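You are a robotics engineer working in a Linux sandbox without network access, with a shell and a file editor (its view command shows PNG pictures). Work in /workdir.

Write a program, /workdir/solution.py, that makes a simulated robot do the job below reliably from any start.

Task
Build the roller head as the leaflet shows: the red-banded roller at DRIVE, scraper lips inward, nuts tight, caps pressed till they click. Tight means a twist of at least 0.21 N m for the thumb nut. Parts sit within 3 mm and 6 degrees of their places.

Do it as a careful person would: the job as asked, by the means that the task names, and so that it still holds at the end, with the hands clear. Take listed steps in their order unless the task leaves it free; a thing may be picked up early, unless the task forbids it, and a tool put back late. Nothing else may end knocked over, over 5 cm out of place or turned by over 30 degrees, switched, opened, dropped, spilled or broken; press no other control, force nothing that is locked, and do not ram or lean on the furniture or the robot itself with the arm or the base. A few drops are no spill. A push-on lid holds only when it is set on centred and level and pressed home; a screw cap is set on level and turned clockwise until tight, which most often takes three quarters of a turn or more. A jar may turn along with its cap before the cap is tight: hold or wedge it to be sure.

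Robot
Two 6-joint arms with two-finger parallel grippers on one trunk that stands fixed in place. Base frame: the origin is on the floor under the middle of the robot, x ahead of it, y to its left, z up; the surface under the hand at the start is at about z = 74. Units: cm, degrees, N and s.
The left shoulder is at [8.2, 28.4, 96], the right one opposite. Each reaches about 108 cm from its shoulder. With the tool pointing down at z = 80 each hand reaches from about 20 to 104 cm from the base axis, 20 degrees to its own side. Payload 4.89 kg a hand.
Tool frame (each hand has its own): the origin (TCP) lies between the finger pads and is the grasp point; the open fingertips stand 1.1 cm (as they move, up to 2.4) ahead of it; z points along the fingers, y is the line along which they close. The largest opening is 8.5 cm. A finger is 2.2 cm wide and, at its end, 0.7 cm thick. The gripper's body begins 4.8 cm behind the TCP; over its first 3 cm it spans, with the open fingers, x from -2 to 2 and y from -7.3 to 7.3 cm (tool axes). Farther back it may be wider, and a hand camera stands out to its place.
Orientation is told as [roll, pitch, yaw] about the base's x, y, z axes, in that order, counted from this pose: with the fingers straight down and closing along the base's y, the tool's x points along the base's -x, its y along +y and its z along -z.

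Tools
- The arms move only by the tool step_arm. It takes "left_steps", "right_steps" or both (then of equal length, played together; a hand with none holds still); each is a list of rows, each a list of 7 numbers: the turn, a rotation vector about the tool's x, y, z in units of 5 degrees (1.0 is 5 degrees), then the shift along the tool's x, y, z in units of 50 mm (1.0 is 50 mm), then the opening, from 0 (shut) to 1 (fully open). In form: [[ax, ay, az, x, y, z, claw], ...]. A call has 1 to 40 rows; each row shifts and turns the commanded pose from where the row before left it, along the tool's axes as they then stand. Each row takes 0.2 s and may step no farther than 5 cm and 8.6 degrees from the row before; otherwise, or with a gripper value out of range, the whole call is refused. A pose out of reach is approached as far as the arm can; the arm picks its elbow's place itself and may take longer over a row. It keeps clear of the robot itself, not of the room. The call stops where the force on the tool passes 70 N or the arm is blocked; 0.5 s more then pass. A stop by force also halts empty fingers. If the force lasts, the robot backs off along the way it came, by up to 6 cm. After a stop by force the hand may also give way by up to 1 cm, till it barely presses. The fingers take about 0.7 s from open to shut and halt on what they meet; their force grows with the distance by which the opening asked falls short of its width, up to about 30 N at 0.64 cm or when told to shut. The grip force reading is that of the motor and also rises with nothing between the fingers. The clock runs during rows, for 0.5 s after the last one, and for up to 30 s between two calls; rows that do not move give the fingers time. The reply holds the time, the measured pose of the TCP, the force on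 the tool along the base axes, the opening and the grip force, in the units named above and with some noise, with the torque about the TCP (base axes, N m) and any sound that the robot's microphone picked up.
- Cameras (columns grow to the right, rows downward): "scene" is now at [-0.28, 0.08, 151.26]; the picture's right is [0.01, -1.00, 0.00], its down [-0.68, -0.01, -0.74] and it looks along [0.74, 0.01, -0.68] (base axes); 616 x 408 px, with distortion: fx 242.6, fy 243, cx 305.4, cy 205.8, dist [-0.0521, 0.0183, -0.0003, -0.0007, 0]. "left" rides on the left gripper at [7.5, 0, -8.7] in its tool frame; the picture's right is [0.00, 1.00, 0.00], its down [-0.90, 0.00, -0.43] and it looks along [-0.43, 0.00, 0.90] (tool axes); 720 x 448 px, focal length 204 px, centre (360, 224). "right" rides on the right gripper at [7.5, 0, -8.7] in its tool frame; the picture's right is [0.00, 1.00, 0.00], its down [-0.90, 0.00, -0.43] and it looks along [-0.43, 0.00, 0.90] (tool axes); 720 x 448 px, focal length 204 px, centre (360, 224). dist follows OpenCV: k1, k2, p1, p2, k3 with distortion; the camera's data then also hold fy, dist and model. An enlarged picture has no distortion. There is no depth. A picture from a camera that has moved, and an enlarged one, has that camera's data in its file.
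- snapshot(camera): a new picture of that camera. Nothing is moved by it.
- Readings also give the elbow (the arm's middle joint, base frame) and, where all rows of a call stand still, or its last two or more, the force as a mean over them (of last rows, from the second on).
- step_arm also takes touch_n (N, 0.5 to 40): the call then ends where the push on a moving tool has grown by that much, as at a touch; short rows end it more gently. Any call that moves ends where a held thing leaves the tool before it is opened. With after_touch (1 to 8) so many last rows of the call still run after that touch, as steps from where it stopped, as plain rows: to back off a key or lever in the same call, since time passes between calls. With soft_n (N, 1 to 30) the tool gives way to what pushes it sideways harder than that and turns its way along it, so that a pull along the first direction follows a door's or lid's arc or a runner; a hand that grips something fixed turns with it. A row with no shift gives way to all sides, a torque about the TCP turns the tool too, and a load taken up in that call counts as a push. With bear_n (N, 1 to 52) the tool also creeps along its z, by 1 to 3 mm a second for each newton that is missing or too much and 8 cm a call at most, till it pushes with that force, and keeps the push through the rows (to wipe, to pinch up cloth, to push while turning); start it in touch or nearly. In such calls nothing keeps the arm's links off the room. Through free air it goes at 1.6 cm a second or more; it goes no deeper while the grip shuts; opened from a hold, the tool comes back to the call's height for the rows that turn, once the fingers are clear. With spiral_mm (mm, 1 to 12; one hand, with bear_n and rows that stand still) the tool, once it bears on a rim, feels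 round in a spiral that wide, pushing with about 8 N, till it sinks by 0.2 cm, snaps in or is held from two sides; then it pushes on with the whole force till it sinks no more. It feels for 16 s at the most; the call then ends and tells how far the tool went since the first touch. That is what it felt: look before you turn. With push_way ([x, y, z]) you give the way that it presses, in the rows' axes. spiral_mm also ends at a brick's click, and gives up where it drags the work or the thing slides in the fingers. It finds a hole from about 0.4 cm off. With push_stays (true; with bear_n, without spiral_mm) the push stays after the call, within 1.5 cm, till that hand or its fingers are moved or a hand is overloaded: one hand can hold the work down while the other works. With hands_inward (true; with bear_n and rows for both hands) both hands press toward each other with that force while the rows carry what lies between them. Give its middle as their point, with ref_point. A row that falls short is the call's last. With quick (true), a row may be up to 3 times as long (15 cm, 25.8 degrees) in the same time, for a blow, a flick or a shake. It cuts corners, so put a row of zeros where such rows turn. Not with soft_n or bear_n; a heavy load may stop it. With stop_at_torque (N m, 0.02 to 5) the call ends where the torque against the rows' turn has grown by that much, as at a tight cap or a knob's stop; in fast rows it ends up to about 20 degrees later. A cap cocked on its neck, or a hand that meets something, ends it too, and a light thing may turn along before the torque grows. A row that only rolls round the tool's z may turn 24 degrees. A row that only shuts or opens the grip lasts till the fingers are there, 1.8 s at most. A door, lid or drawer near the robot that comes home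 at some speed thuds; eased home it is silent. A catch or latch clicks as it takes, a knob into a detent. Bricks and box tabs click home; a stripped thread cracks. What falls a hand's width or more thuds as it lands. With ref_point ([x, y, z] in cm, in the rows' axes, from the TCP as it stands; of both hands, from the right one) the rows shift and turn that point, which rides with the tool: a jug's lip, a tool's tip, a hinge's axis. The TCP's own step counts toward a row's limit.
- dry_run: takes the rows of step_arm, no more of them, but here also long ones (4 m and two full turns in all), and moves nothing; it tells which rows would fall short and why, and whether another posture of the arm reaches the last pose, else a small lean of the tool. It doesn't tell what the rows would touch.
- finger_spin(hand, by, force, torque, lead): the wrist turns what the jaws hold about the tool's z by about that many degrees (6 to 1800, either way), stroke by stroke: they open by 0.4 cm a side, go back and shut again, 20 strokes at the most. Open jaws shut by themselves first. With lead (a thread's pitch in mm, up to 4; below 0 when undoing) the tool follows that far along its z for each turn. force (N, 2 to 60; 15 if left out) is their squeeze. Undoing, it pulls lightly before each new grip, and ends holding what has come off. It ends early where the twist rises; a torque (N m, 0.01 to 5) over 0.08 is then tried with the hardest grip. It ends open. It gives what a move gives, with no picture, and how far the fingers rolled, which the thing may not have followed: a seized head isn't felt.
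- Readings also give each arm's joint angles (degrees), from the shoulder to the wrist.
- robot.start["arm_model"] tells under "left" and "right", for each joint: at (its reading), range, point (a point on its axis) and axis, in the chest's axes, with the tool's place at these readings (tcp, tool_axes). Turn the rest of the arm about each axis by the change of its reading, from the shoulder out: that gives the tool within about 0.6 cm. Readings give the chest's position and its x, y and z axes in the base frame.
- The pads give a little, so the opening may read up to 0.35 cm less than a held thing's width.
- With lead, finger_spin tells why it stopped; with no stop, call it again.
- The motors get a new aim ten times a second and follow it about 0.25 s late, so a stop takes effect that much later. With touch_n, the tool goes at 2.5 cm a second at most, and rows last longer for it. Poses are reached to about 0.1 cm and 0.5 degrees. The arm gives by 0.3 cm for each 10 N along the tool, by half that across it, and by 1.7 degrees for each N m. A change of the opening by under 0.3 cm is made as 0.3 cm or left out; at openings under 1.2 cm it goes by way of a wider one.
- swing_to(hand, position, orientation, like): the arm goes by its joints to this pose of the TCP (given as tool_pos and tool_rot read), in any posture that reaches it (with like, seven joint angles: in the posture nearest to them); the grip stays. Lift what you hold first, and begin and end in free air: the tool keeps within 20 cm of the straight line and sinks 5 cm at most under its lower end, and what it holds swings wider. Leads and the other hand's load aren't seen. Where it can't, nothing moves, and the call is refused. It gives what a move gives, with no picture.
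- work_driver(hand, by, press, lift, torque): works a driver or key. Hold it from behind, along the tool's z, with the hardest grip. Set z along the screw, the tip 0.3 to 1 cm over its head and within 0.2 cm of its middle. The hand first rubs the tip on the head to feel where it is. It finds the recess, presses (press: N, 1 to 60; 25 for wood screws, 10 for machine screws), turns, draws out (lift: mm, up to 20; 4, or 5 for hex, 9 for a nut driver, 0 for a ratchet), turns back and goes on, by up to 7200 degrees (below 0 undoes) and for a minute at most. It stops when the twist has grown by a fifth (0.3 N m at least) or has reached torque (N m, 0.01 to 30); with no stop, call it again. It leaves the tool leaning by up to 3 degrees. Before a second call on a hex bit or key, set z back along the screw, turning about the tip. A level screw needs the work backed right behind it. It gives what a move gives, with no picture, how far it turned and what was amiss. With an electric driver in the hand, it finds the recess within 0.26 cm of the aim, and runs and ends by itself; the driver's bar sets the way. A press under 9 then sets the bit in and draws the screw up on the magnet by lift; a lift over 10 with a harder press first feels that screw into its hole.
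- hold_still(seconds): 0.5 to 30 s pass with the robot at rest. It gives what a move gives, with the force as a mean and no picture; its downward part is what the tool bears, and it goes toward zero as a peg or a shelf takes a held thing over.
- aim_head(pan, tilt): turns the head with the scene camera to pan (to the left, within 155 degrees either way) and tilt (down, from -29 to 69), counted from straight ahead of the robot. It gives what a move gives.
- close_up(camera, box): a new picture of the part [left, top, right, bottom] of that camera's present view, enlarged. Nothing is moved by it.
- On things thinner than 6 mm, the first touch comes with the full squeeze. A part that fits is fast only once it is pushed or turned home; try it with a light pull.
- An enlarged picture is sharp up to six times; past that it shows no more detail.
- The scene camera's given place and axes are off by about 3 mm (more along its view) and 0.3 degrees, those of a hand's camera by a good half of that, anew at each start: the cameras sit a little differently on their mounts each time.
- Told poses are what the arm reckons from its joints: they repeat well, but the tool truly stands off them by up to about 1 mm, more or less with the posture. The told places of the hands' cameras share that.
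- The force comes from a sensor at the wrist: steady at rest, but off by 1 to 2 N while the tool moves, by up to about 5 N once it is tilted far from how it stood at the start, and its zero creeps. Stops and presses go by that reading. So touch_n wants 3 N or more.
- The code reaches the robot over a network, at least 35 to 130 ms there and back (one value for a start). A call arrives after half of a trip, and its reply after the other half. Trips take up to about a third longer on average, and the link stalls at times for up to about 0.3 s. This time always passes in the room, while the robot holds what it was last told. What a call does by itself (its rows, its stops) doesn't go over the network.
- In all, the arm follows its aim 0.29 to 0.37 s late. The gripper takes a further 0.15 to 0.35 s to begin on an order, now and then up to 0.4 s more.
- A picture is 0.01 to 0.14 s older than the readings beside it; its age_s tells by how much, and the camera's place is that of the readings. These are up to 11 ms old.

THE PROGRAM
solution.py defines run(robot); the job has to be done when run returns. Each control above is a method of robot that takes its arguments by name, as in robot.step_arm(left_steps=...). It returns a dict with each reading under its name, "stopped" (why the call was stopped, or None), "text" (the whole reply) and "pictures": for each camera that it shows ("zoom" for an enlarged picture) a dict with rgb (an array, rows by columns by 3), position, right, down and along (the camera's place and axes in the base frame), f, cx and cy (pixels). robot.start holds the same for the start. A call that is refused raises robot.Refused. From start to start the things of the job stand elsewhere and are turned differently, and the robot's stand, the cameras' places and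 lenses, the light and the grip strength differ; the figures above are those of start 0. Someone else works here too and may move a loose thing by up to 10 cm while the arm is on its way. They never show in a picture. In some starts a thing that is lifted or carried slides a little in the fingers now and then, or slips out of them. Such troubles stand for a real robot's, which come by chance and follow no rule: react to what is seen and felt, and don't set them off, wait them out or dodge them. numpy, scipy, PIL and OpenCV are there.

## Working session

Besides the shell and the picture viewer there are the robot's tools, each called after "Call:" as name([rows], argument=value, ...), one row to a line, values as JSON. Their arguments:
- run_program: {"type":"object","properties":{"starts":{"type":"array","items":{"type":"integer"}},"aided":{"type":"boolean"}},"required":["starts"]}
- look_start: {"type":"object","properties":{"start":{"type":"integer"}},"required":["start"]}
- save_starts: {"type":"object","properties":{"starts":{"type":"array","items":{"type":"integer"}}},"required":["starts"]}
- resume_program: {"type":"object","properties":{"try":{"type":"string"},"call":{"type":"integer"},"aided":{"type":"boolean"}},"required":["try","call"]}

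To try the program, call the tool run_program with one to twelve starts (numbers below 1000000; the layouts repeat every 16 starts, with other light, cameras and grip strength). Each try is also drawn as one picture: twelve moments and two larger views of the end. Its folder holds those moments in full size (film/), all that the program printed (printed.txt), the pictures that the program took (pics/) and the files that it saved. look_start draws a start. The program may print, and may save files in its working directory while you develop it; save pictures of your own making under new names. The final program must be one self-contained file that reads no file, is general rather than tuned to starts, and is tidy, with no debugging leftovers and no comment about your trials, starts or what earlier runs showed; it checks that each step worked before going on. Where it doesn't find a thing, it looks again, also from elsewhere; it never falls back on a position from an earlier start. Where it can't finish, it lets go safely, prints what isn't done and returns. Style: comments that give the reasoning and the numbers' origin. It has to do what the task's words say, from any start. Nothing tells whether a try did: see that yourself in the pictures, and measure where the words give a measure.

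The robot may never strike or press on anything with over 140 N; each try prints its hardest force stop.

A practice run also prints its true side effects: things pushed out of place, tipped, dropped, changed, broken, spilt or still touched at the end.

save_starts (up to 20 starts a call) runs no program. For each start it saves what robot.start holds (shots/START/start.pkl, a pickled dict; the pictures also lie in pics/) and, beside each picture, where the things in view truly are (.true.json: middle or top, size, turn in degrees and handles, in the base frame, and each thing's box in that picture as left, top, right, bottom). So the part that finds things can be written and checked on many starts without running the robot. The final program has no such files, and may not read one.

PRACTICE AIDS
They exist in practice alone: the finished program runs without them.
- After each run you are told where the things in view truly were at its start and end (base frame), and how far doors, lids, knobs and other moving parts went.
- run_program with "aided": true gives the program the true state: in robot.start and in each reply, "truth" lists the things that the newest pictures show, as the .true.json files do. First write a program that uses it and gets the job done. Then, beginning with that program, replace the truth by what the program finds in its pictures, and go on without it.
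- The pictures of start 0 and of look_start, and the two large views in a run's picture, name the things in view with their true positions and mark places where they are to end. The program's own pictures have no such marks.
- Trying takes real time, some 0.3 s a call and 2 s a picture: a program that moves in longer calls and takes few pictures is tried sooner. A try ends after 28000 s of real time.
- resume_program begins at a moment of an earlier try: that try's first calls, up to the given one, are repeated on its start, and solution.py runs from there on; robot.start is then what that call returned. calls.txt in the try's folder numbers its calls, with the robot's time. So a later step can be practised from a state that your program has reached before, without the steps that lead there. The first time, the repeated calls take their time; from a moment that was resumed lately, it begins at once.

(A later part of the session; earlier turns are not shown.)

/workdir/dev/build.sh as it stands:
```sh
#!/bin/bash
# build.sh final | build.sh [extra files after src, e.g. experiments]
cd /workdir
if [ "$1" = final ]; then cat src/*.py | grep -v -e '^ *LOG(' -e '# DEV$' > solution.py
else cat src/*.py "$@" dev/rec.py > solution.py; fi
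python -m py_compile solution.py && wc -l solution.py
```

View /workdir/runs/032_start1001/film.png

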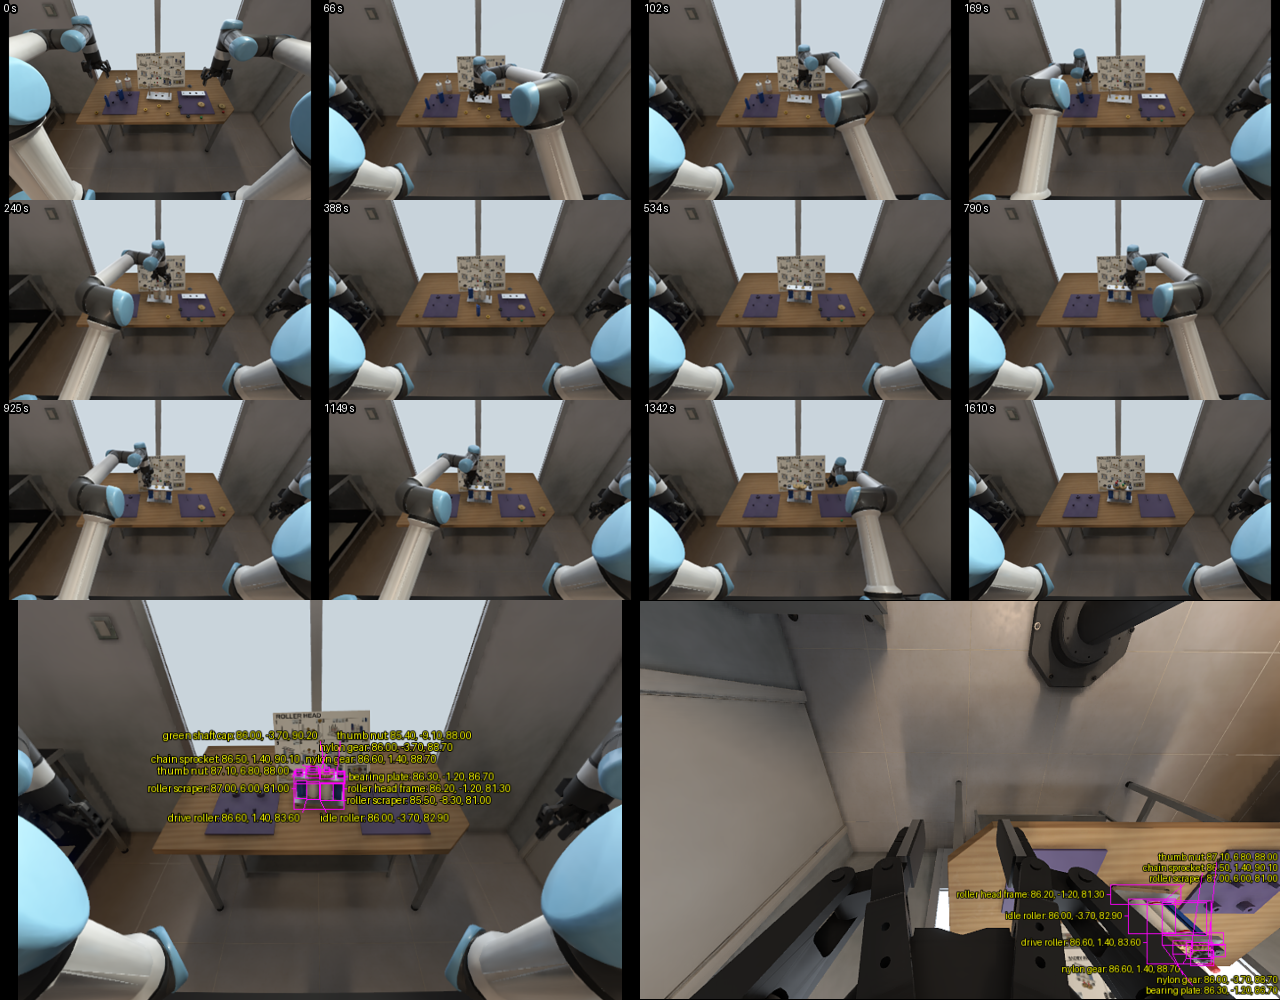

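```bash
cd /workdir && tail -12 runs/032_start1001/calls.txt | cut -c1-200; grep -c -i snap runs/032_start10*/calls.txt; cat > dev/endv.py <<'EOF'
import sys,glob,cv2,numpy as np
rows=[]
for d in sorted(sum((glob.glob(f'/workdir/runs/{a}*') for a in sys.argv[1:]),[])):
    z=sorted(glob.glob(d+'/pics/*_zoom.png'),key=lambda p:int(p.split('/')[-1].split('_')[0]))
    ims=[]
    for p in z[-12:]:
        im=cv2.imread(p); b,g,r=cv2.split(im.astype(float)+6)
        red=((r/g>2.0)&(r/b>2.0)).mean(); green=((g/r>1.4)&(g/b>1.2)).mean()
        ims.append((min(red,green),im))
    im=max(ims,key=lambda e:e[0])[1]
    last=cv2.imread(z[-1])
    out=np.hstack([cv2.resize(i,(320,200),interpolation=cv2.INTER_AREA) for i in (im,last)])
    out=np.uint8(255*(out/255)**0.8)
    cv2.putText(out,d.split('start')[-1],(4,16),0,0.6,(0,255,255),2); rows.append(out)
if len(rows)%2: rows.append(rows[0]*0)
cv2.imwrite('/workdir/dev/a.png',np.vstack([np.hstack(rows[i:i+2]) for i in range(0,len(rows),2)]))
EOF
python dev/endv.py 032
```

```text
882 1583.6 s close_up
883 1585.5 s step_arm
884 1587.2 s step_arm
885 1588.7 s step_arm
886 1590.2 s step_arm
887 1591.7 s step_arm
888 1597.2 s step_arm
889 1598.4 s step_arm
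890 1600.3 s step_arm
891 1600.4 s close_up
892 1604.6 s step_arm
893 1609.9 s step_arm
runs/032_start1000/calls.txt:1
runs/032_start1001/calls.txt:1
runs/032_start1002/calls.txt:1
runs/032_start1003/calls.txt:1
runs/032_start1004/calls.txt:1
runs/032_start1005/calls.txt:1
runs/032_start1006/calls.txt:1
runs/032_start1007/calls.txt:1
```

View /workdir/dev/a.png

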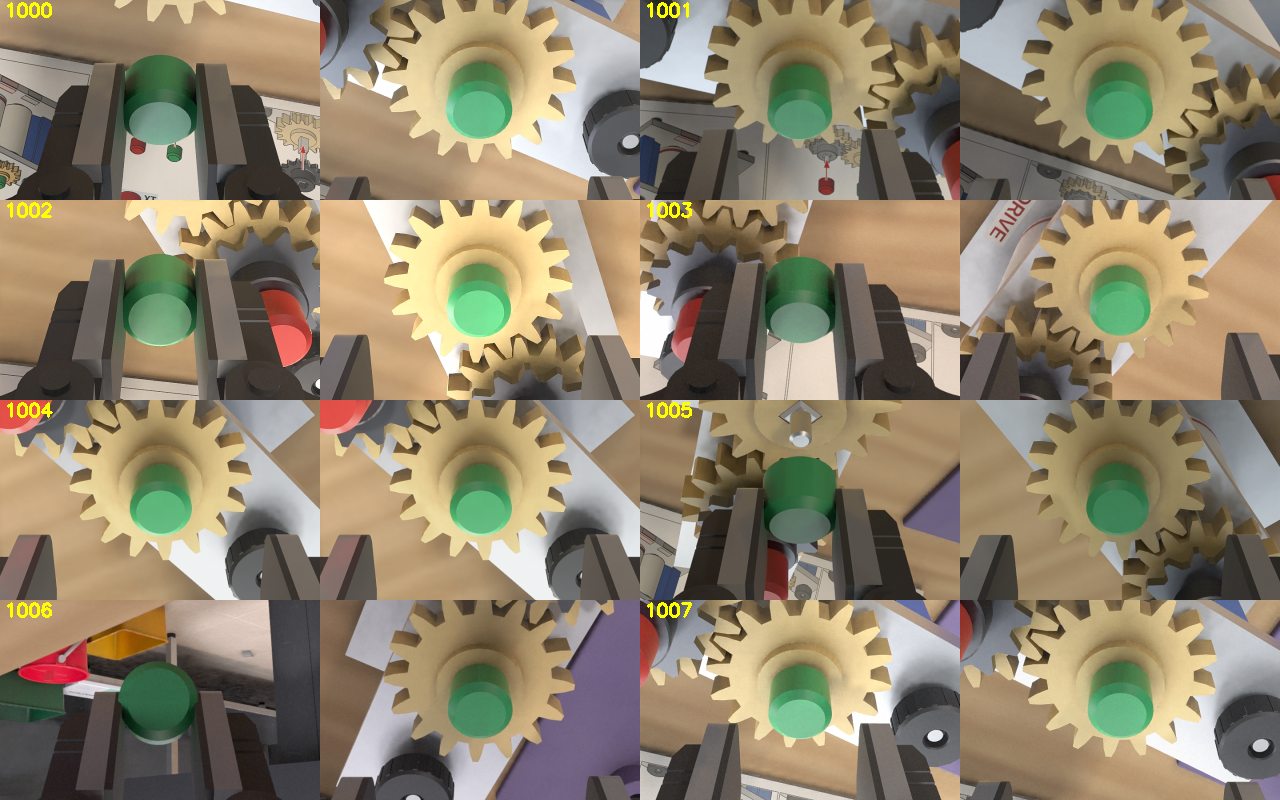

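```bash
cd /workdir && cat > dev/endv.py <<'EOF'
import sys,glob,cv2,numpy as np
ims=[]
for d in sorted(sum((glob.glob(f'/workdir/runs/{a}*') for a in sys.argv[1:]),[])):
    z=sorted(glob.glob(d+'/pics/*_zoom.png'),key=lambda p:int(p.split('/')[-1].split('_')[0]))
    c=[]
    for p in z[-16:]:
        im=cv2.imread(p); b,g,r=cv2.split(im.astype(float)+6); h,w=b.shape
        c.append((((r/g>1.9)&(r/b>1.9))[h//4:-h//4,w//3:-w//3].mean()>0.03,im))
    red=[im for ok,im in c if ok][-1]
    f=cv2.imread(sorted(glob.glob(d+'/film/*.png'))[-1]); h,w=f.shape[:2]
    f=f[int(.22*h):int(.62*h),int(.3*w):int(.7*w)]
    out=np.hstack([cv2.resize(i,(320,200),interpolation=cv2.INTER_CUBIC if i.shape[0]<200 else cv2.INTER_AREA) for i in (f,red)])
    out=np.uint8(255*(out/255)**0.8)
    cv2.putText(out,d.split('start')[-1],(4,16),0,0.6,(0,255,255),2); ims.append(out)
if len(ims)%2: ims.append(ims[0]*0)
cv2.imwrite('/workdir/dev/a.png',np.vstack([np.hstack(ims[i:i+2]) for i in range(0,len(ims),2)]))
EOF
python dev/endv.py 032; grep -n aim_head runs/032_start1006/calls.txt | head -20; grep -h "measure frame" runs/03[01]_start238/log.txt | cut -c1-60 | awk '{print $1,$7,$9}' | paste -sd' '
```

```text
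1:1 1.2 s aim_head
[14 0.78 0.95 [16 0.81 1.00 [18 0.75 0.98 [20 0.82 1.00 [23 0.75 1.00 [25 0.79 1.00 [27 0.80 1.00 [29 0.82 1.00 [48 0.74 0.56 [48 0.67 0.56 [76 0.77 0.64 [76 0.75 0.54 [106 0.81 0.60 [106 0.83 0.60 [136 0.61 0.82 [136 0.73 0.52 [162 0.65 0.45 [162 0.82 0.61 [192 0.72 0.30 [192 0.79 0.49 [220 0.61 0.32 [220 0.69 0.12 [251 0.70 0.82 [251 0.92 0.21 [303 0.59 0.77 [303 0.00 0.02 [325 0.68 1.00 [413 0.63 1.00 [500 0.69 0.98 [357 0.70 0.52 [357 0.80 0.29 [496 0.62 0.81 [496 0.73 0.22 [738 0.62 0.72 [738 0.96 0.15 [765 0.59 0.69 [765 0.88 0.19 [801 0.61 0.68 [801 0.96 0.16 [827 0.62 0.73 [827 0.97 0.16 [863 0.58 0.73 [863 0.99 0.07
```

View /workdir/dev/a.png

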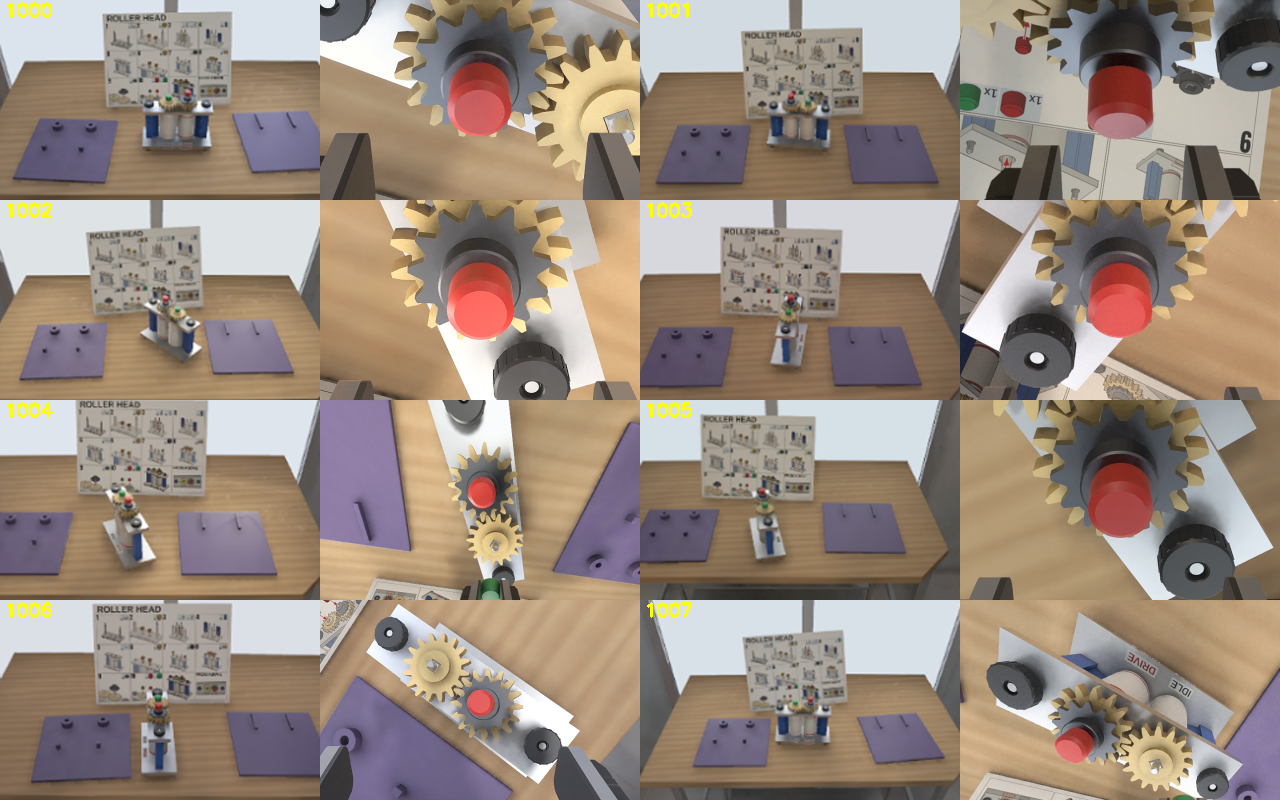

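Call:
run_program(starts=[1008,1009,1010,1011,1012,1013,1014,1015])

```text
start 1008: the program ran to its end; ended at 1266 s after 687 calls; force stops 0; side effects: none; picture: runs/033_start1008/film.png
truly, at the start (base frame, cm): roller head frame middle [83.6, 3.6, 81.3], turned -92.0 degrees; bronze bush middle [74.9, 47.8, 74.9], turned -94.0 degrees; bronze bush middle [76.9, 16.8, 74.9], turned -173.0 degrees; bronze bush middle [78.1, 38.8, 75.7], turned 80.0 degrees; bronze bush middle [69.4, 28.9, 74.9], turned -98.0 degrees; idle roller middle [90.1, 44.8, 82.3], turned 27.0 degrees; roller scraper middle [84.2, 39.6, 79.6], turned -90.0 degrees; nylon gear middle [70.9, 4.6, 74.7], turned 125.0 degrees; drive roller middle [101.7, 35.9, 82.2], turned 124.0 degrees; roller scraper middle [83.8, 34.2, 79.6], turned 28.0 degrees; nylon gear middle [85.2, -25.8, 75.5], turned -80.0 degrees; bearing plate middle [93.7, -24.5, 76.3], turned -90.0 degrees; chain sprocket middle [83.8, -44.3, 74.7], turned 35.0 degrees; thumb nut middle [78.7, -14.6, 75.6], turned -32.0 degrees; green shaft cap middle [68.8, -24.3, 74.7], turned 66.0 degrees; thumb nut middle [75.5, -5.0, 74.8], turned 2.0 degrees
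truly, at the end (base frame, cm): roller head frame middle [83.6, 3.6, 81.3], turned -92.0 degrees; bronze bush middle [83.5, 1.0, 87.1], turned 178.0 degrees; bronze bush middle [83.7, 6.2, 76.1], turned 155.0 degrees; bronze bush middle [83.7, 6.2, 87.1], turned 33.0 degrees; bronze bush middle [83.5, 1.0, 76.1], turned -131.0 degrees; idle roller middle [83.7, 6.2, 82.9], turned -17.0 degrees; roller scraper middle [83.3, -3.5, 81.0], turned 88.0 degrees; nylon gear middle [83.7, 6.2, 88.7], turned 73.0 degrees; drive roller middle [83.5, 1.0, 83.6], turned 112.0 degrees; roller scraper middle [83.9, 10.8, 81.0], turned -92.0 degrees; nylon gear middle [83.5, 1.0, 88.7], turned 25.0 degrees; bearing plate middle [83.5, 3.6, 86.7], turned -92.0 degrees; chain sprocket middle [83.5, 1.0, 90.1], turned 112.0 degrees; thumb nut middle [83.3, -4.4, 88.0], turned -59.0 degrees; green shaft cap middle [83.7, 6.2, 90.2], turned 80.0 degrees; thumb nut middle [83.9, 11.6, 88.0], turned -43.0 degrees
The roller head is built.

start 1009: the program ran to its end; ended at 1490 s after 812 calls; force stops 0; side effects: none; picture: runs/033_start1009/film.png
truly, at the start (base frame, cm): roller head frame middle [77.1, -2.5, 81.3], turned -168.0 degrees; bronze bush middle [68.7, 46.4, 74.9], turned 46.0 degrees; bronze bush middle [88.2, 44.3, 74.9], turned 21.0 degrees; bronze bush middle [85.1, 49.7, 74.9], turned -127.0 degrees; bronze bush middle [83.8, 18.6, 75.7], turned -75.0 degrees; idle roller middle [92.6, 45.1, 76.7], turned -14.0 degrees; roller scraper middle [78.6, 34.9, 79.6], turned 79.0 degrees; nylon gear middle [102.5, -34.0, 74.7], turned 97.0 degrees; drive roller middle [98.7, 27.7, 82.2], turned 30.0 degrees; roller scraper middle [80.0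, 22.6, 79.6], turned -92.0 degrees; nylon gear middle [78.7, -30.0, 75.5], turned -90.0 degrees; bearing plate middle [88.7, -29.5, 76.3], turned -90.0 degrees; chain sprocket middle [64.4, -39.7, 74.7], turned -51.0 degrees; thumb nut middle [75.1, -12.7, 74.8], turned 138.0 degrees; green shaft cap middle [71.9, -29.3, 75.5], turned -45.0 degrees; thumb nut middle [65.8, -28.3, 74.8], turned 56.0 degrees
truly, at the end (base frame, cm): roller head frame middle [77.1, -2.5, 81.3], turned -168.0 degrees; bronze bush middle [79.6, -2.0, 76.1], turned -2.0 degrees; bronze bush middle [79.7, -2.1, 87.1], turned 20.0 degrees; bronze bush middle [74.5, -3.0, 76.1], turned -48.0 degrees; idle roller middle [79.7, -2.0, 82.9], turned -79.0 degrees; roller scraper middle [84.1, -1.0, 81.0], turned -168.0 degrees; nylon gear middle [74.6, -3.1, 88.7], turned 112.0 degrees; drive roller middle [74.6, -3.1, 83.6], turned 21.0 degrees; roller scraper middle [70.1, -4.0, 81.0], turned 12.0 degrees; nylon gear middle [79.7, -2.0, 88.7], turned -79.0 degrees; bearing plate middle [77.1, -2.6, 86.7], turned 12.0 degrees; chain sprocket middle [74.6, -3.1, 90.1], turned -69.0 degrees; thumb nut middle [69.3, -4.2, 88.0], turned 91.0 degrees; green shaft cap middle [79.7, -2.0, 90.2], turned -33.0 degrees; thumb nut middle [84.9, -0.9, 88.0], turned 71.0 degrees; red shaft cap middle [74.6, -3.1, 91.6], turned -83.0 degrees
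Setback: the bush is no longer where it was.
Setback: the gear slipped out of the fingers.
The roller head is built.

start 1010: the program ran to its end; ended at 1608 s after 877 calls; force stops 0; side effects: none; picture: runs/033_start1010/film.png
truly, at the start (base frame, cm): roller head frame middle [76.6, 0.1, 81.3], turned 151.0 degrees; bronze bush middle [77.2, 37.0, 75.7], turned -96.0 degrees; bronze bush middle [98.4, 30.7, 74.9], turned -111.0 degrees; bronze bush middle [76.4, 21.1, 75.7], turned -143.0 degrees; bronze bush middle [64.2, 32.9, 74.9], turned 7.0 degrees; idle roller middle [95.7, 41.6, 81.5], turned -109.0 degrees; roller scraper middle [79.3, 44.4, 78.8], turned 22.0 degrees; nylon gear middle [89.3, -51.1, 74.7], turned 154.0 degrees; drive roller middle [97.2, 15.6, 76.5], turned -173.0 degrees; roller scraper middle [75.7, 31.3, 79.6], turned 89.0 degrees; nylon gear middle [78.2, -34.4, 75.5], turned -11.0 degrees; bearing plate middle [88.7, -29.5, 76.3], turned -90.0 degrees; chain sprocket middle [69.5, -40.0, 75.5], turned 9.0 degrees; thumb nut middle [72.8, -12.2, 74.8], turned 37.0 degrees; green shaft cap middle [64.0, -30.7, 74.7], turned 102.0 degrees; thumb nut middle [62.6, -22.7, 74.8], turned -53.0 degrees
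truly, at the end (base frame, cm): roller head frame middle [76.6, 0.1, 81.3], turned 151.0 degrees; bronze bush middle [74.3, 1.4, 87.1], turned -94.0 degrees; bronze bush middle [78.8, -1.1, 76.1], turned -110.0 degrees; bronze bush middle [78.9, -1.1, 87.1], turned -127.0 degrees; bronze bush middle [74.3, 1.4, 76.1], turned -5.0 degrees; idle roller middle [78.9, -1.1, 82.9], turned -149.0 degrees; roller scraper middle [82.8, -3.3, 81.0], turned 151.0 degrees; nylon gear middle [74.4, 1.4, 88.7], turned 170.0 degrees; drive roller middle [74.4, 1.4, 83.6], turned 82.0 degrees; roller scraper middle [70.4, 3.5, 81.0], turned -28.0 degrees; nylon gear middle [78.9, -1.1, 88.7], turned 31.0 degrees; bearing plate middle [76.6, 0.1, 86.7], turned -29.0 degrees; chain sprocket middle [74.3, 1.4, 90.1], turned -8.0 degrees; thumb nut middle [69.6, 3.9, 88.0], turned 12.0 degrees; green shaft cap middle [78.9, -1.1, 90.2], turned 88.0 degrees; thumb nut middle [83.6, -3.7, 88.0], turned -65.0 degrees
Setback: the bush slipped out of the fingers.
Setback: the bush is no longer where it was.
Setback: the plate did not go home.
Setback: the sprocket slipped out of the fingers.
Setback: the red cap has shifted in the fingers.
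The roller head is built.

start 1011: the program ran to its end; ended at 1397 s after 747 calls; force stops 0; side effects: none; picture: runs/033_start1011/film.png
truly, at the start (base frame, cm): roller head frame middle [80.7, -12.8, 81.3], turned -176.0 degrees; bronze bush middle [64.3, -1.0, 74.9], turned 52.0 degrees; bronze bush middle [76.2, 5.5, 75.7], turned -68.0 degrees; bronze bush middle [73.1, 18.9, 75.7], turned 120.0 degrees; bronze bush middle [80.3, 32.2, 74.9], turned 101.0 degrees; idle roller middle [97.4, 16.9, 81.5], turned 180.0 degrees; roller scraper middle [85.4, 28.5, 79.6], turned -78.0 degrees; nylon gear middle [92.5, -24.2, 75.1], turned 115.0 degrees; drive roller middle [93.0, -7.0, 76.5], turned -166.0 degrees; roller scraper middle [84.5, 13.1, 79.6], turned 113.0 degrees; nylon gear middle [81.0, -40.9, 75.5], turned -75.0 degrees; bearing plate middle [88.7, -39.5, 76.3], turned -90.0 degrees; chain sprocket middle [83.9, -55.3, 74.7], turned 160.0 degrees; thumb nut middle [65.3, -21.4, 74.8], turned 174.0 degrees; green shaft cap middle [73.5, -41.1, 75.5], turned 18.0 degrees; thumb nut middle [64.5, -32.2, 74.8], turned -66.0 degrees
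truly, at the end (base frame, cm): roller head frame middle [80.7, -12.8, 81.3], turned -176.0 degrees; bronze bush middle [83.3, -12.6, 76.1], turned 72.0 degrees; bronze bush middle [78.1, -13.0, 76.1], turned -65.0 degrees; bronze bush middle [83.3, -12.6, 87.1], turned 83.0 degrees; bronze bush middle [78.1, -13.0, 87.1], turned 90.0 degrees; idle roller middle [83.3, -12.6, 82.9], turned 170.0 degrees; roller scraper middle [87.8, -12.3, 81.0], turned -176.0 degrees; nylon gear middle [83.3, -12.6, 88.7], turned 79.0 degrees; drive roller middle [78.1, -13.0, 83.6], turned 52.0 degrees; roller scraper middle [73.6, -13.2, 81.0], turned 4.0 degrees; nylon gear middle [78.1, -13.0, 88.7], turned -37.0 degrees; bearing plate middle [80.6, -12.8, 86.7], turned 4.0 degrees; chain sprocket middle [78.1, -13.0, 90.1], turned -128.0 degrees; thumb nut middle [72.7, -13.3, 88.0], turned 166.0 degrees; green shaft cap middle [83.3, -12.6, 90.2], turned 36.0 degrees; thumb nut middle [88.7, -12.2, 88.0], turned -60.0 degrees
The roller head is built.

start 1012: the program ran to its end; ended at 1475 s after 853 calls; force stops 0; side effects: none; picture: runs/033_start1012/film.png
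truly, at the start (base frame, cm): roller head frame middle [82.3, -7.7, 81.3], turned 0.0 degrees; bronze bush middle [67.2, -5.7, 74.9], turned 14.0 degrees; bronze bush middle [66.2, 0.8, 74.9], turned 10.0 degrees; bronze bush middle [89.2, 2.9, 74.9], turned 155.0 degrees; bronze bush middle [86.9, 30.9, 75.7], turned -68.0 degrees; idle roller middle [96.8, 20.7, 81.5], turned -135.0 degrees; roller scraper middle [78.5, 28.9, 79.6], turned -113.0 degrees; nylon gear middle [85.7, -18.2, 74.7], turned 115.0 degrees; drive roller middle [89.2, 13.5, 83.2], turned -90.0 degrees; roller scraper middle [81.1, 13.4, 79.6], turned 128.0 degrees; nylon gear middle [78.7, -40.0, 75.5], turned -90.0 degrees; bearing plate middle [88.7, -39.5, 76.3], turned -90.0 degrees; chain sprocket middle [67.6, -18.4, 74.7], turned 58.0 degrees; thumb nut middle [63.4, -26.4, 74.8], turned -128.0 degrees; green shaft cap middle [68.3, -45.6, 75.5], turned -73.0 degrees; thumb nut middle [64.4, -38.8, 74.8], turned -113.0 degrees
truly, at the end (base frame, cm): roller head frame middle [82.3, -7.7, 81.3], turned 0.0 degrees; bronze bush middle [79.7, -7.7, 76.1], turned 15.0 degrees; bronze bush middle [84.9, -7.7, 76.1], turned 26.0 degrees; bronze bush middle [84.9, -7.7, 87.1], turned -99.0 degrees; idle roller middle [79.7, -7.7, 82.9], turned -165.0 degrees; roller scraper middle [89.4, -7.6, 81.0], turned -180.0 degrees; nylon gear middle [79.7, -7.7, 88.7], turned 105.0 degrees; drive roller middle [84.9, -7.6, 83.6], turned -114.0 degrees; roller scraper middle [75.1, -7.7, 81.0], turned 0.0 degrees; nylon gear middle [84.9, -7.6, 88.7], turned -116.0 degrees; bearing plate middle [82.3, -7.7, 86.7], turned 1.0 degrees; chain sprocket middle [84.9, -7.6, 90.1], turned 65.0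 degrees; thumb nut middle [74.3, -7.7, 88.0], turned -139.0 degrees; green shaft cap middle [79.7, -7.7, 90.2], turned -43.0 degrees; thumb nut middle [90.3, -7.7, 88.0], turned -93.0 degrees; red shaft cap middle [84.9, -7.6, 91.6], turned -140.0 degrees
Setback: the gear slipped out of the fingers.
Setback: the red cap slipped out of the fingers.
The roller head is built.

start 1013: the program ran to its end; ended at 1440 s after 794 calls; force stops 0; side effects: none; picture: runs/033_start1013/film.png
truly, at the start (base frame, cm): roller head frame middle [79.0, 8.8, 81.3], turned 73.0 degrees; bronze bush middle [70.7, 56.6, 74.9], turned -60.0 degrees; bronze bush middle [92.6, 14.0, 74.9], turned -142.0 degrees; bronze bush middle [105.2, 41.7, 74.9], turned 50.0 degrees; bronze bush middle [67.4, 19.2, 74.9], turned 8.0 degrees; idle roller middle [92.8, 47.5, 82.3], turned -90.0 degrees; roller scraper middle [83.0, 47.4, 79.6], turned -84.0 degrees; nylon gear middle [92.6, -0.9, 74.7], turned -80.0 degrees; drive roller middle [101.4, 38.9, 76.5], turned -65.0 degrees; roller scraper middle [76.5, 43.1, 79.6], turned 23.0 degrees; nylon gear middle [80.9, -22.1, 75.5], turned -92.0 degrees; bearing plate middle [90.9, -22.0, 76.3], turned -92.0 degrees; chain sprocket middle [82.6, -32.3, 75.5], turned 104.0 degrees; thumb nut middle [65.0, -7.3, 74.8], turned -170.0 degrees; green shaft cap middle [74.4, -22.4, 75.5], turned 0.0 degrees; thumb nut middle [70.2, -18.7, 75.6], turned 162.0 degrees
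truly, at the end (base frame, cm): roller head frame middle [79.0, 8.8, 81.3], turned 73.0 degrees; bronze bush middle [79.8, 11.3, 87.1], turned -107.0 degrees; bronze bush middle [78.3, 6.3, 87.1], turned 47.0 degrees; bronze bush middle [78.2, 6.3, 76.1], turned 8.0 degrees; idle roller middle [78.2, 6.3, 82.9], turned -108.0 degrees; roller scraper middle [81.1, 15.6, 81.0], turned -107.0 degrees; nylon gear middle [78.3, 6.3, 88.7], turned 72.0 degrees; drive roller middle [79.8, 11.3, 83.6], turned -139.0 degrees; roller scraper middle [77.0, 1.9, 81.0], turned 73.0 degrees; nylon gear middle [79.8, 11.3, 88.7], turned -51.0 degrees; bearing plate middle [79.0, 8.8, 86.7], turned -107.0 degrees; chain sprocket middle [79.8, 11.3, 90.1], turned 131.0 degrees; thumb nut middle [76.7, 1.2, 88.0], turned 177.0 degrees; green shaft cap middle [78.2, 6.3, 90.2], turned 40.0 degrees; thumb nut middle [81.3, 16.5, 88.0], turned 163.0 degrees; red shaft cap middle [79.8, 11.3, 91.6], turned 119.0 degrees
Setback: the plate slipped out of the fingers.
Setback: the gear slipped out of the fingers.
The roller head is built.

start 1014: the program ran to its end; ended at 1700 s after 1005 calls; force stops 0; side effects: none; picture: runs/033_start1014/film.png
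truly, at the start (base frame, cm): roller head frame middle [90.1, -8.2, 81.3], turned -59.0 degrees; bronze bush middle [98.0, 38.4, 74.9], turned 14.0 degrees; bronze bush middle [69.1, 12.1, 74.9], turned 22.0 degrees; bronze bush middle [70.5, 19.9, 74.9], turned 93.0 degrees; idle roller middle [94.2, 29.0, 82.5], turned -90.0 degrees; roller scraper middle [82.6, 36.4, 79.6], turned 59.0 degrees; nylon gear middle [74.9, 2.9, 74.7], turned -130.0 degrees; drive roller middle [103.6, 25.8, 82.2], turned -93.0 degrees; roller scraper middle [84.2, 18.6, 79.6], turned -90.0 degrees; nylon gear middle [84.7, -31.5, 75.5], turned 33.0 degrees; bearing plate middle [93.7, -34.5, 76.3], turned -90.0 degrees; chain sprocket middle [86.7, -49.7, 74.7], turned 90.0 degrees; thumb nut middle [74.7, -8.7, 74.8], turned 98.0 degrees; green shaft cap middle [76.3, -37.2, 75.5], turned -169.0 degrees; thumb nut middle [76.9, -28.1, 75.6], turned -48.0 degrees; red shaft cap middle [69.1, -44.8, 74.7], turned -155.0 degrees
truly, at the end (base frame, cm): roller head frame middle [90.1, -8.2, 81.3], turned -59.0 degrees; bronze bush middle [88.7, -6.0, 87.1], turned -67.0 degrees; bronze bush middle [91.4, -10.4, 76.1], turned 8.0 degrees; bronze bush middle [88.7, -6.0, 76.1], turned 145.0 degrees; idle roller middle [88.7, -6.0, 82.9], turned -119.0 degrees; roller scraper middle [93.7, -14.3, 81.0], turned 122.0 degrees; nylon gear middle [88.7, -6.0, 88.7], turned 151.0 degrees; drive roller middle [91.4, -10.5, 83.6], turned -120.0 degrees; roller scraper middle [86.4, -2.1, 81.0], turned -59.0 degrees; nylon gear middle [91.4, -10.5, 88.7], turned -31.0 degrees; bearing plate middle [90.0, -8.2, 86.7], turned 121.0 degrees; chain sprocket middle [91.4, -10.5, 90.1], turned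 60.0 degrees; thumb nut middle [86.0, -1.3, 88.0], turned 101.0 degrees; green shaft cap middle [88.7, -6.0, 90.2], turned -153.0 degrees; thumb nut middle [94.2, -15.1, 88.0], turned -29.0 degrees; red shaft cap middle [91.4, -10.5, 91.6], turned -132.0 degrees
The roller head is built.

start 1015: the program ran to its end; ended at 1367 s after 723 calls; force stops 0; side effects: none; picture: runs/033_start1015/film.png
truly, at the start (base frame, cm): roller head frame middle [81.7, -3.8, 81.3], turned -89.0 degrees; bronze bush middle [64.2, 13.2, 74.9], turned 39.0 degrees; bronze bush middle [96.0, 3.4, 74.9], turned 83.0 degrees; bronze bush middle [66.4, 35.9, 74.9], turned -36.0 degrees; bronze bush middle [65.3, 24.1, 74.9], turned 87.0 degrees; idle roller middle [106.9, 39.3, 76.5], turned -58.0 degrees; roller scraper middle [86.3, 34.7, 79.6], turned 83.0 degrees; nylon gear middle [69.7, 0.9, 74.7], turned 116.0 degrees; drive roller middle [101.7, 30.1, 76.5], turned 20.0 degrees; roller scraper middle [78.7, 27.7, 79.6], turned -143.0 degrees; nylon gear middle [79.1, -37.7, 75.5], turned -88.0 degrees; bearing plate middle [89.1, -36.9, 76.3], turned -88.0 degrees; chain sprocket middle [71.1, -51.3, 75.3], turned -26.0 degrees; thumb nut middle [68.5, -10.1, 74.8], turned -179.0 degrees; green shaft cap middle [62.0, -31.1, 74.7], turned 75.0 degrees; thumb nut middle [70.5, -34.7, 75.6], turned -88.0 degrees
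truly, at the end (base frame, cm): roller head frame middle [81.7, -3.8, 81.3], turned -89.0 degrees; bronze bush middle [81.7, -1.2, 76.1], turned 40.0 degrees; bronze bush middle [81.7, -6.4, 76.1], turned 100.0 degrees; bronze bush middle [81.7, -1.2, 87.1], turned -154.0 degrees; bronze bush middle [81.8, -6.4, 87.1], turned 58.0 degrees; idle roller middle [81.7, -1.2, 82.9], turned -119.0 degrees; roller scraper middle [81.7, -10.9, 81.0], turned 91.0 degrees; nylon gear middle [81.7, -1.2, 88.7], turned 151.0 degrees; drive roller middle [81.7, -6.4, 83.6], turned -160.0 degrees; roller scraper middle [81.5, 3.3, 81.0], turned -90.0 degrees; nylon gear middle [81.8, -6.4, 88.7], turned 19.0 degrees; bearing plate middle [81.7, -3.8, 86.7], turned -89.0 degrees; chain sprocket middle [81.8, -6.4, 90.1], turned 20.0 degrees; thumb nut middle [81.6, 4.2, 88.0], turned 174.0 degrees; green shaft cap middle [81.7, -1.2, 90.2], turned 1.0 degrees; thumb nut middle [81.7, -11.8, 88.0], turned -98.0 degrees
Setback: the bush is no longer where it was.
The roller head is built.
```

```bash
cd /workdir && cp solution.py dev/final_v1.py && python dev/endv.py 033; ls runs/033_start1010/pics | grep -c true; ls runs/033_start1010/pics | head -8
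```

```text
0
000_left.json
000_left.png
000_right.json
000_right.png
000_scene.json
000_scene.png
002_scene.json
002_scene.png
```

View /workdir/dev/a.png

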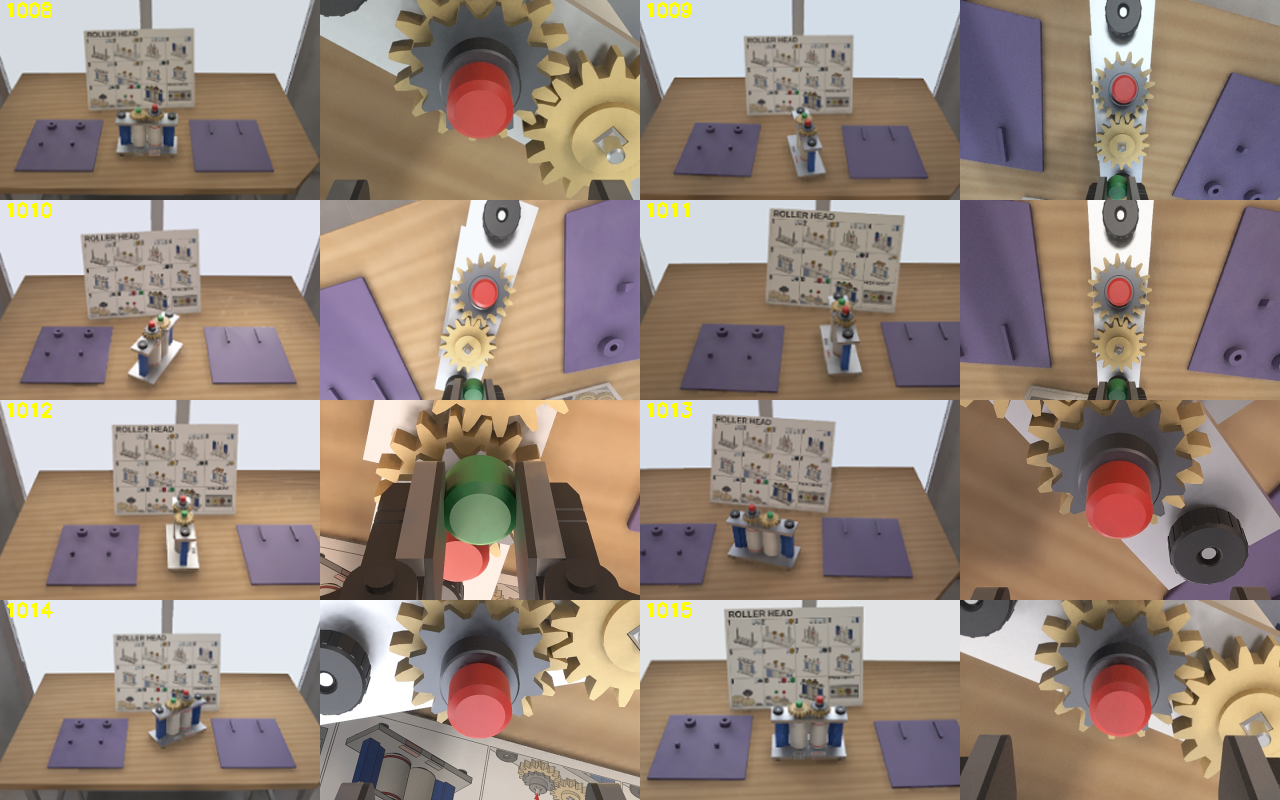

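```bash
cd /workdir && ls runs/032_start1006/pics | grep -E 'scene.png' | paste -sd' '; ls runs/032_start1006/pics | grep png | sed 's/.png//; s/_zoom//' | paste -sd' ' | cut -c1-1500; head -20 runs/032_start1006/calls.txt | paste -sd';'
```

```text
000_scene.png 002_scene.png
000_left 000_right 000_scene 002_scene 006 007 008 009 010 011 012 013 016 018 021 023 028 030 033 035 038 041 042 051 054 055 056 058 066 070 074 075 083 086 087 088 090 098 102 107 108 117 119 120 121 123 130 134 137 138 146 148 149 150 154 161 164 165 173 175 176 177 179 188 191 195 196 204 207 208 209 211 219 222 225 226 234 236 237 239 241 248 253 254 262 265 266 267 269 277 281 282 291 294 304 308 309 317 319 320 321 323 331 335 336 345 347 348 349 351 359 362 372 382 392 401 411 420 430 439 449 470 473 474 476 477 486 488 489 490 492 500 504 515 524 534 543 552 562 571 580 590 599 608 617 627 636 645 654 664 673 682 691 709 710 718 720 721 722 724 731 734 735 744 746 747 748 750 764 767 768 775 777 778 779 782 788 791 792 800 802 803 804 806 814 817 829 832 833 836 837 840 841 848 850 851 852 856 863 864 865 866 867 868 869 870 873 875 879 880 887 889 890 891 895 902 903 904 905 906 907 908 909 911 913 917 918 925 927 928 929 931 937 945
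1 1.2 s aim_head;2 1.3 s snapshot;3 4.6 s step_arm;4 8.2 s step_arm;5 8.3 s close_up;6 8.5 s close_up;7 8.7 s close_up;8 8.9 s close_up;9 9.1 s close_up;10 9.3 s close_up;11 9.5 s close_up;12 9.6 s close_up;13 28.7 s step_arm;14 28.8 s close_up;15 32.7 s step_arm;16 32.9 s close_up;17 36.8 s step_arm;18 37.0 s close_up;19 40.9 s step_arm;20 41.0 s close_up
```

```bash
cd /workdir && dev/build.sh && python - <<'EOF'
import cv2,glob,numpy as np
ims=[]
for n in (848,850,851,852,889,890,891,927,928):
    im=cv2.imread(f'runs/032_start1006/pics/{n}_zoom.png'); im=cv2.resize(im,(420,261),interpolation=cv2.INTER_AREA); cv2.putText(im,str(n),(4,16),0,0.6,(0,255,255),2); ims.append(im)
cv2.imwrite('dev/a.png',np.vstack([np.hstack(ims[i:i+3]) for i in range(0,9,3)]))
EOF
```

```text
2957 solution.py
```

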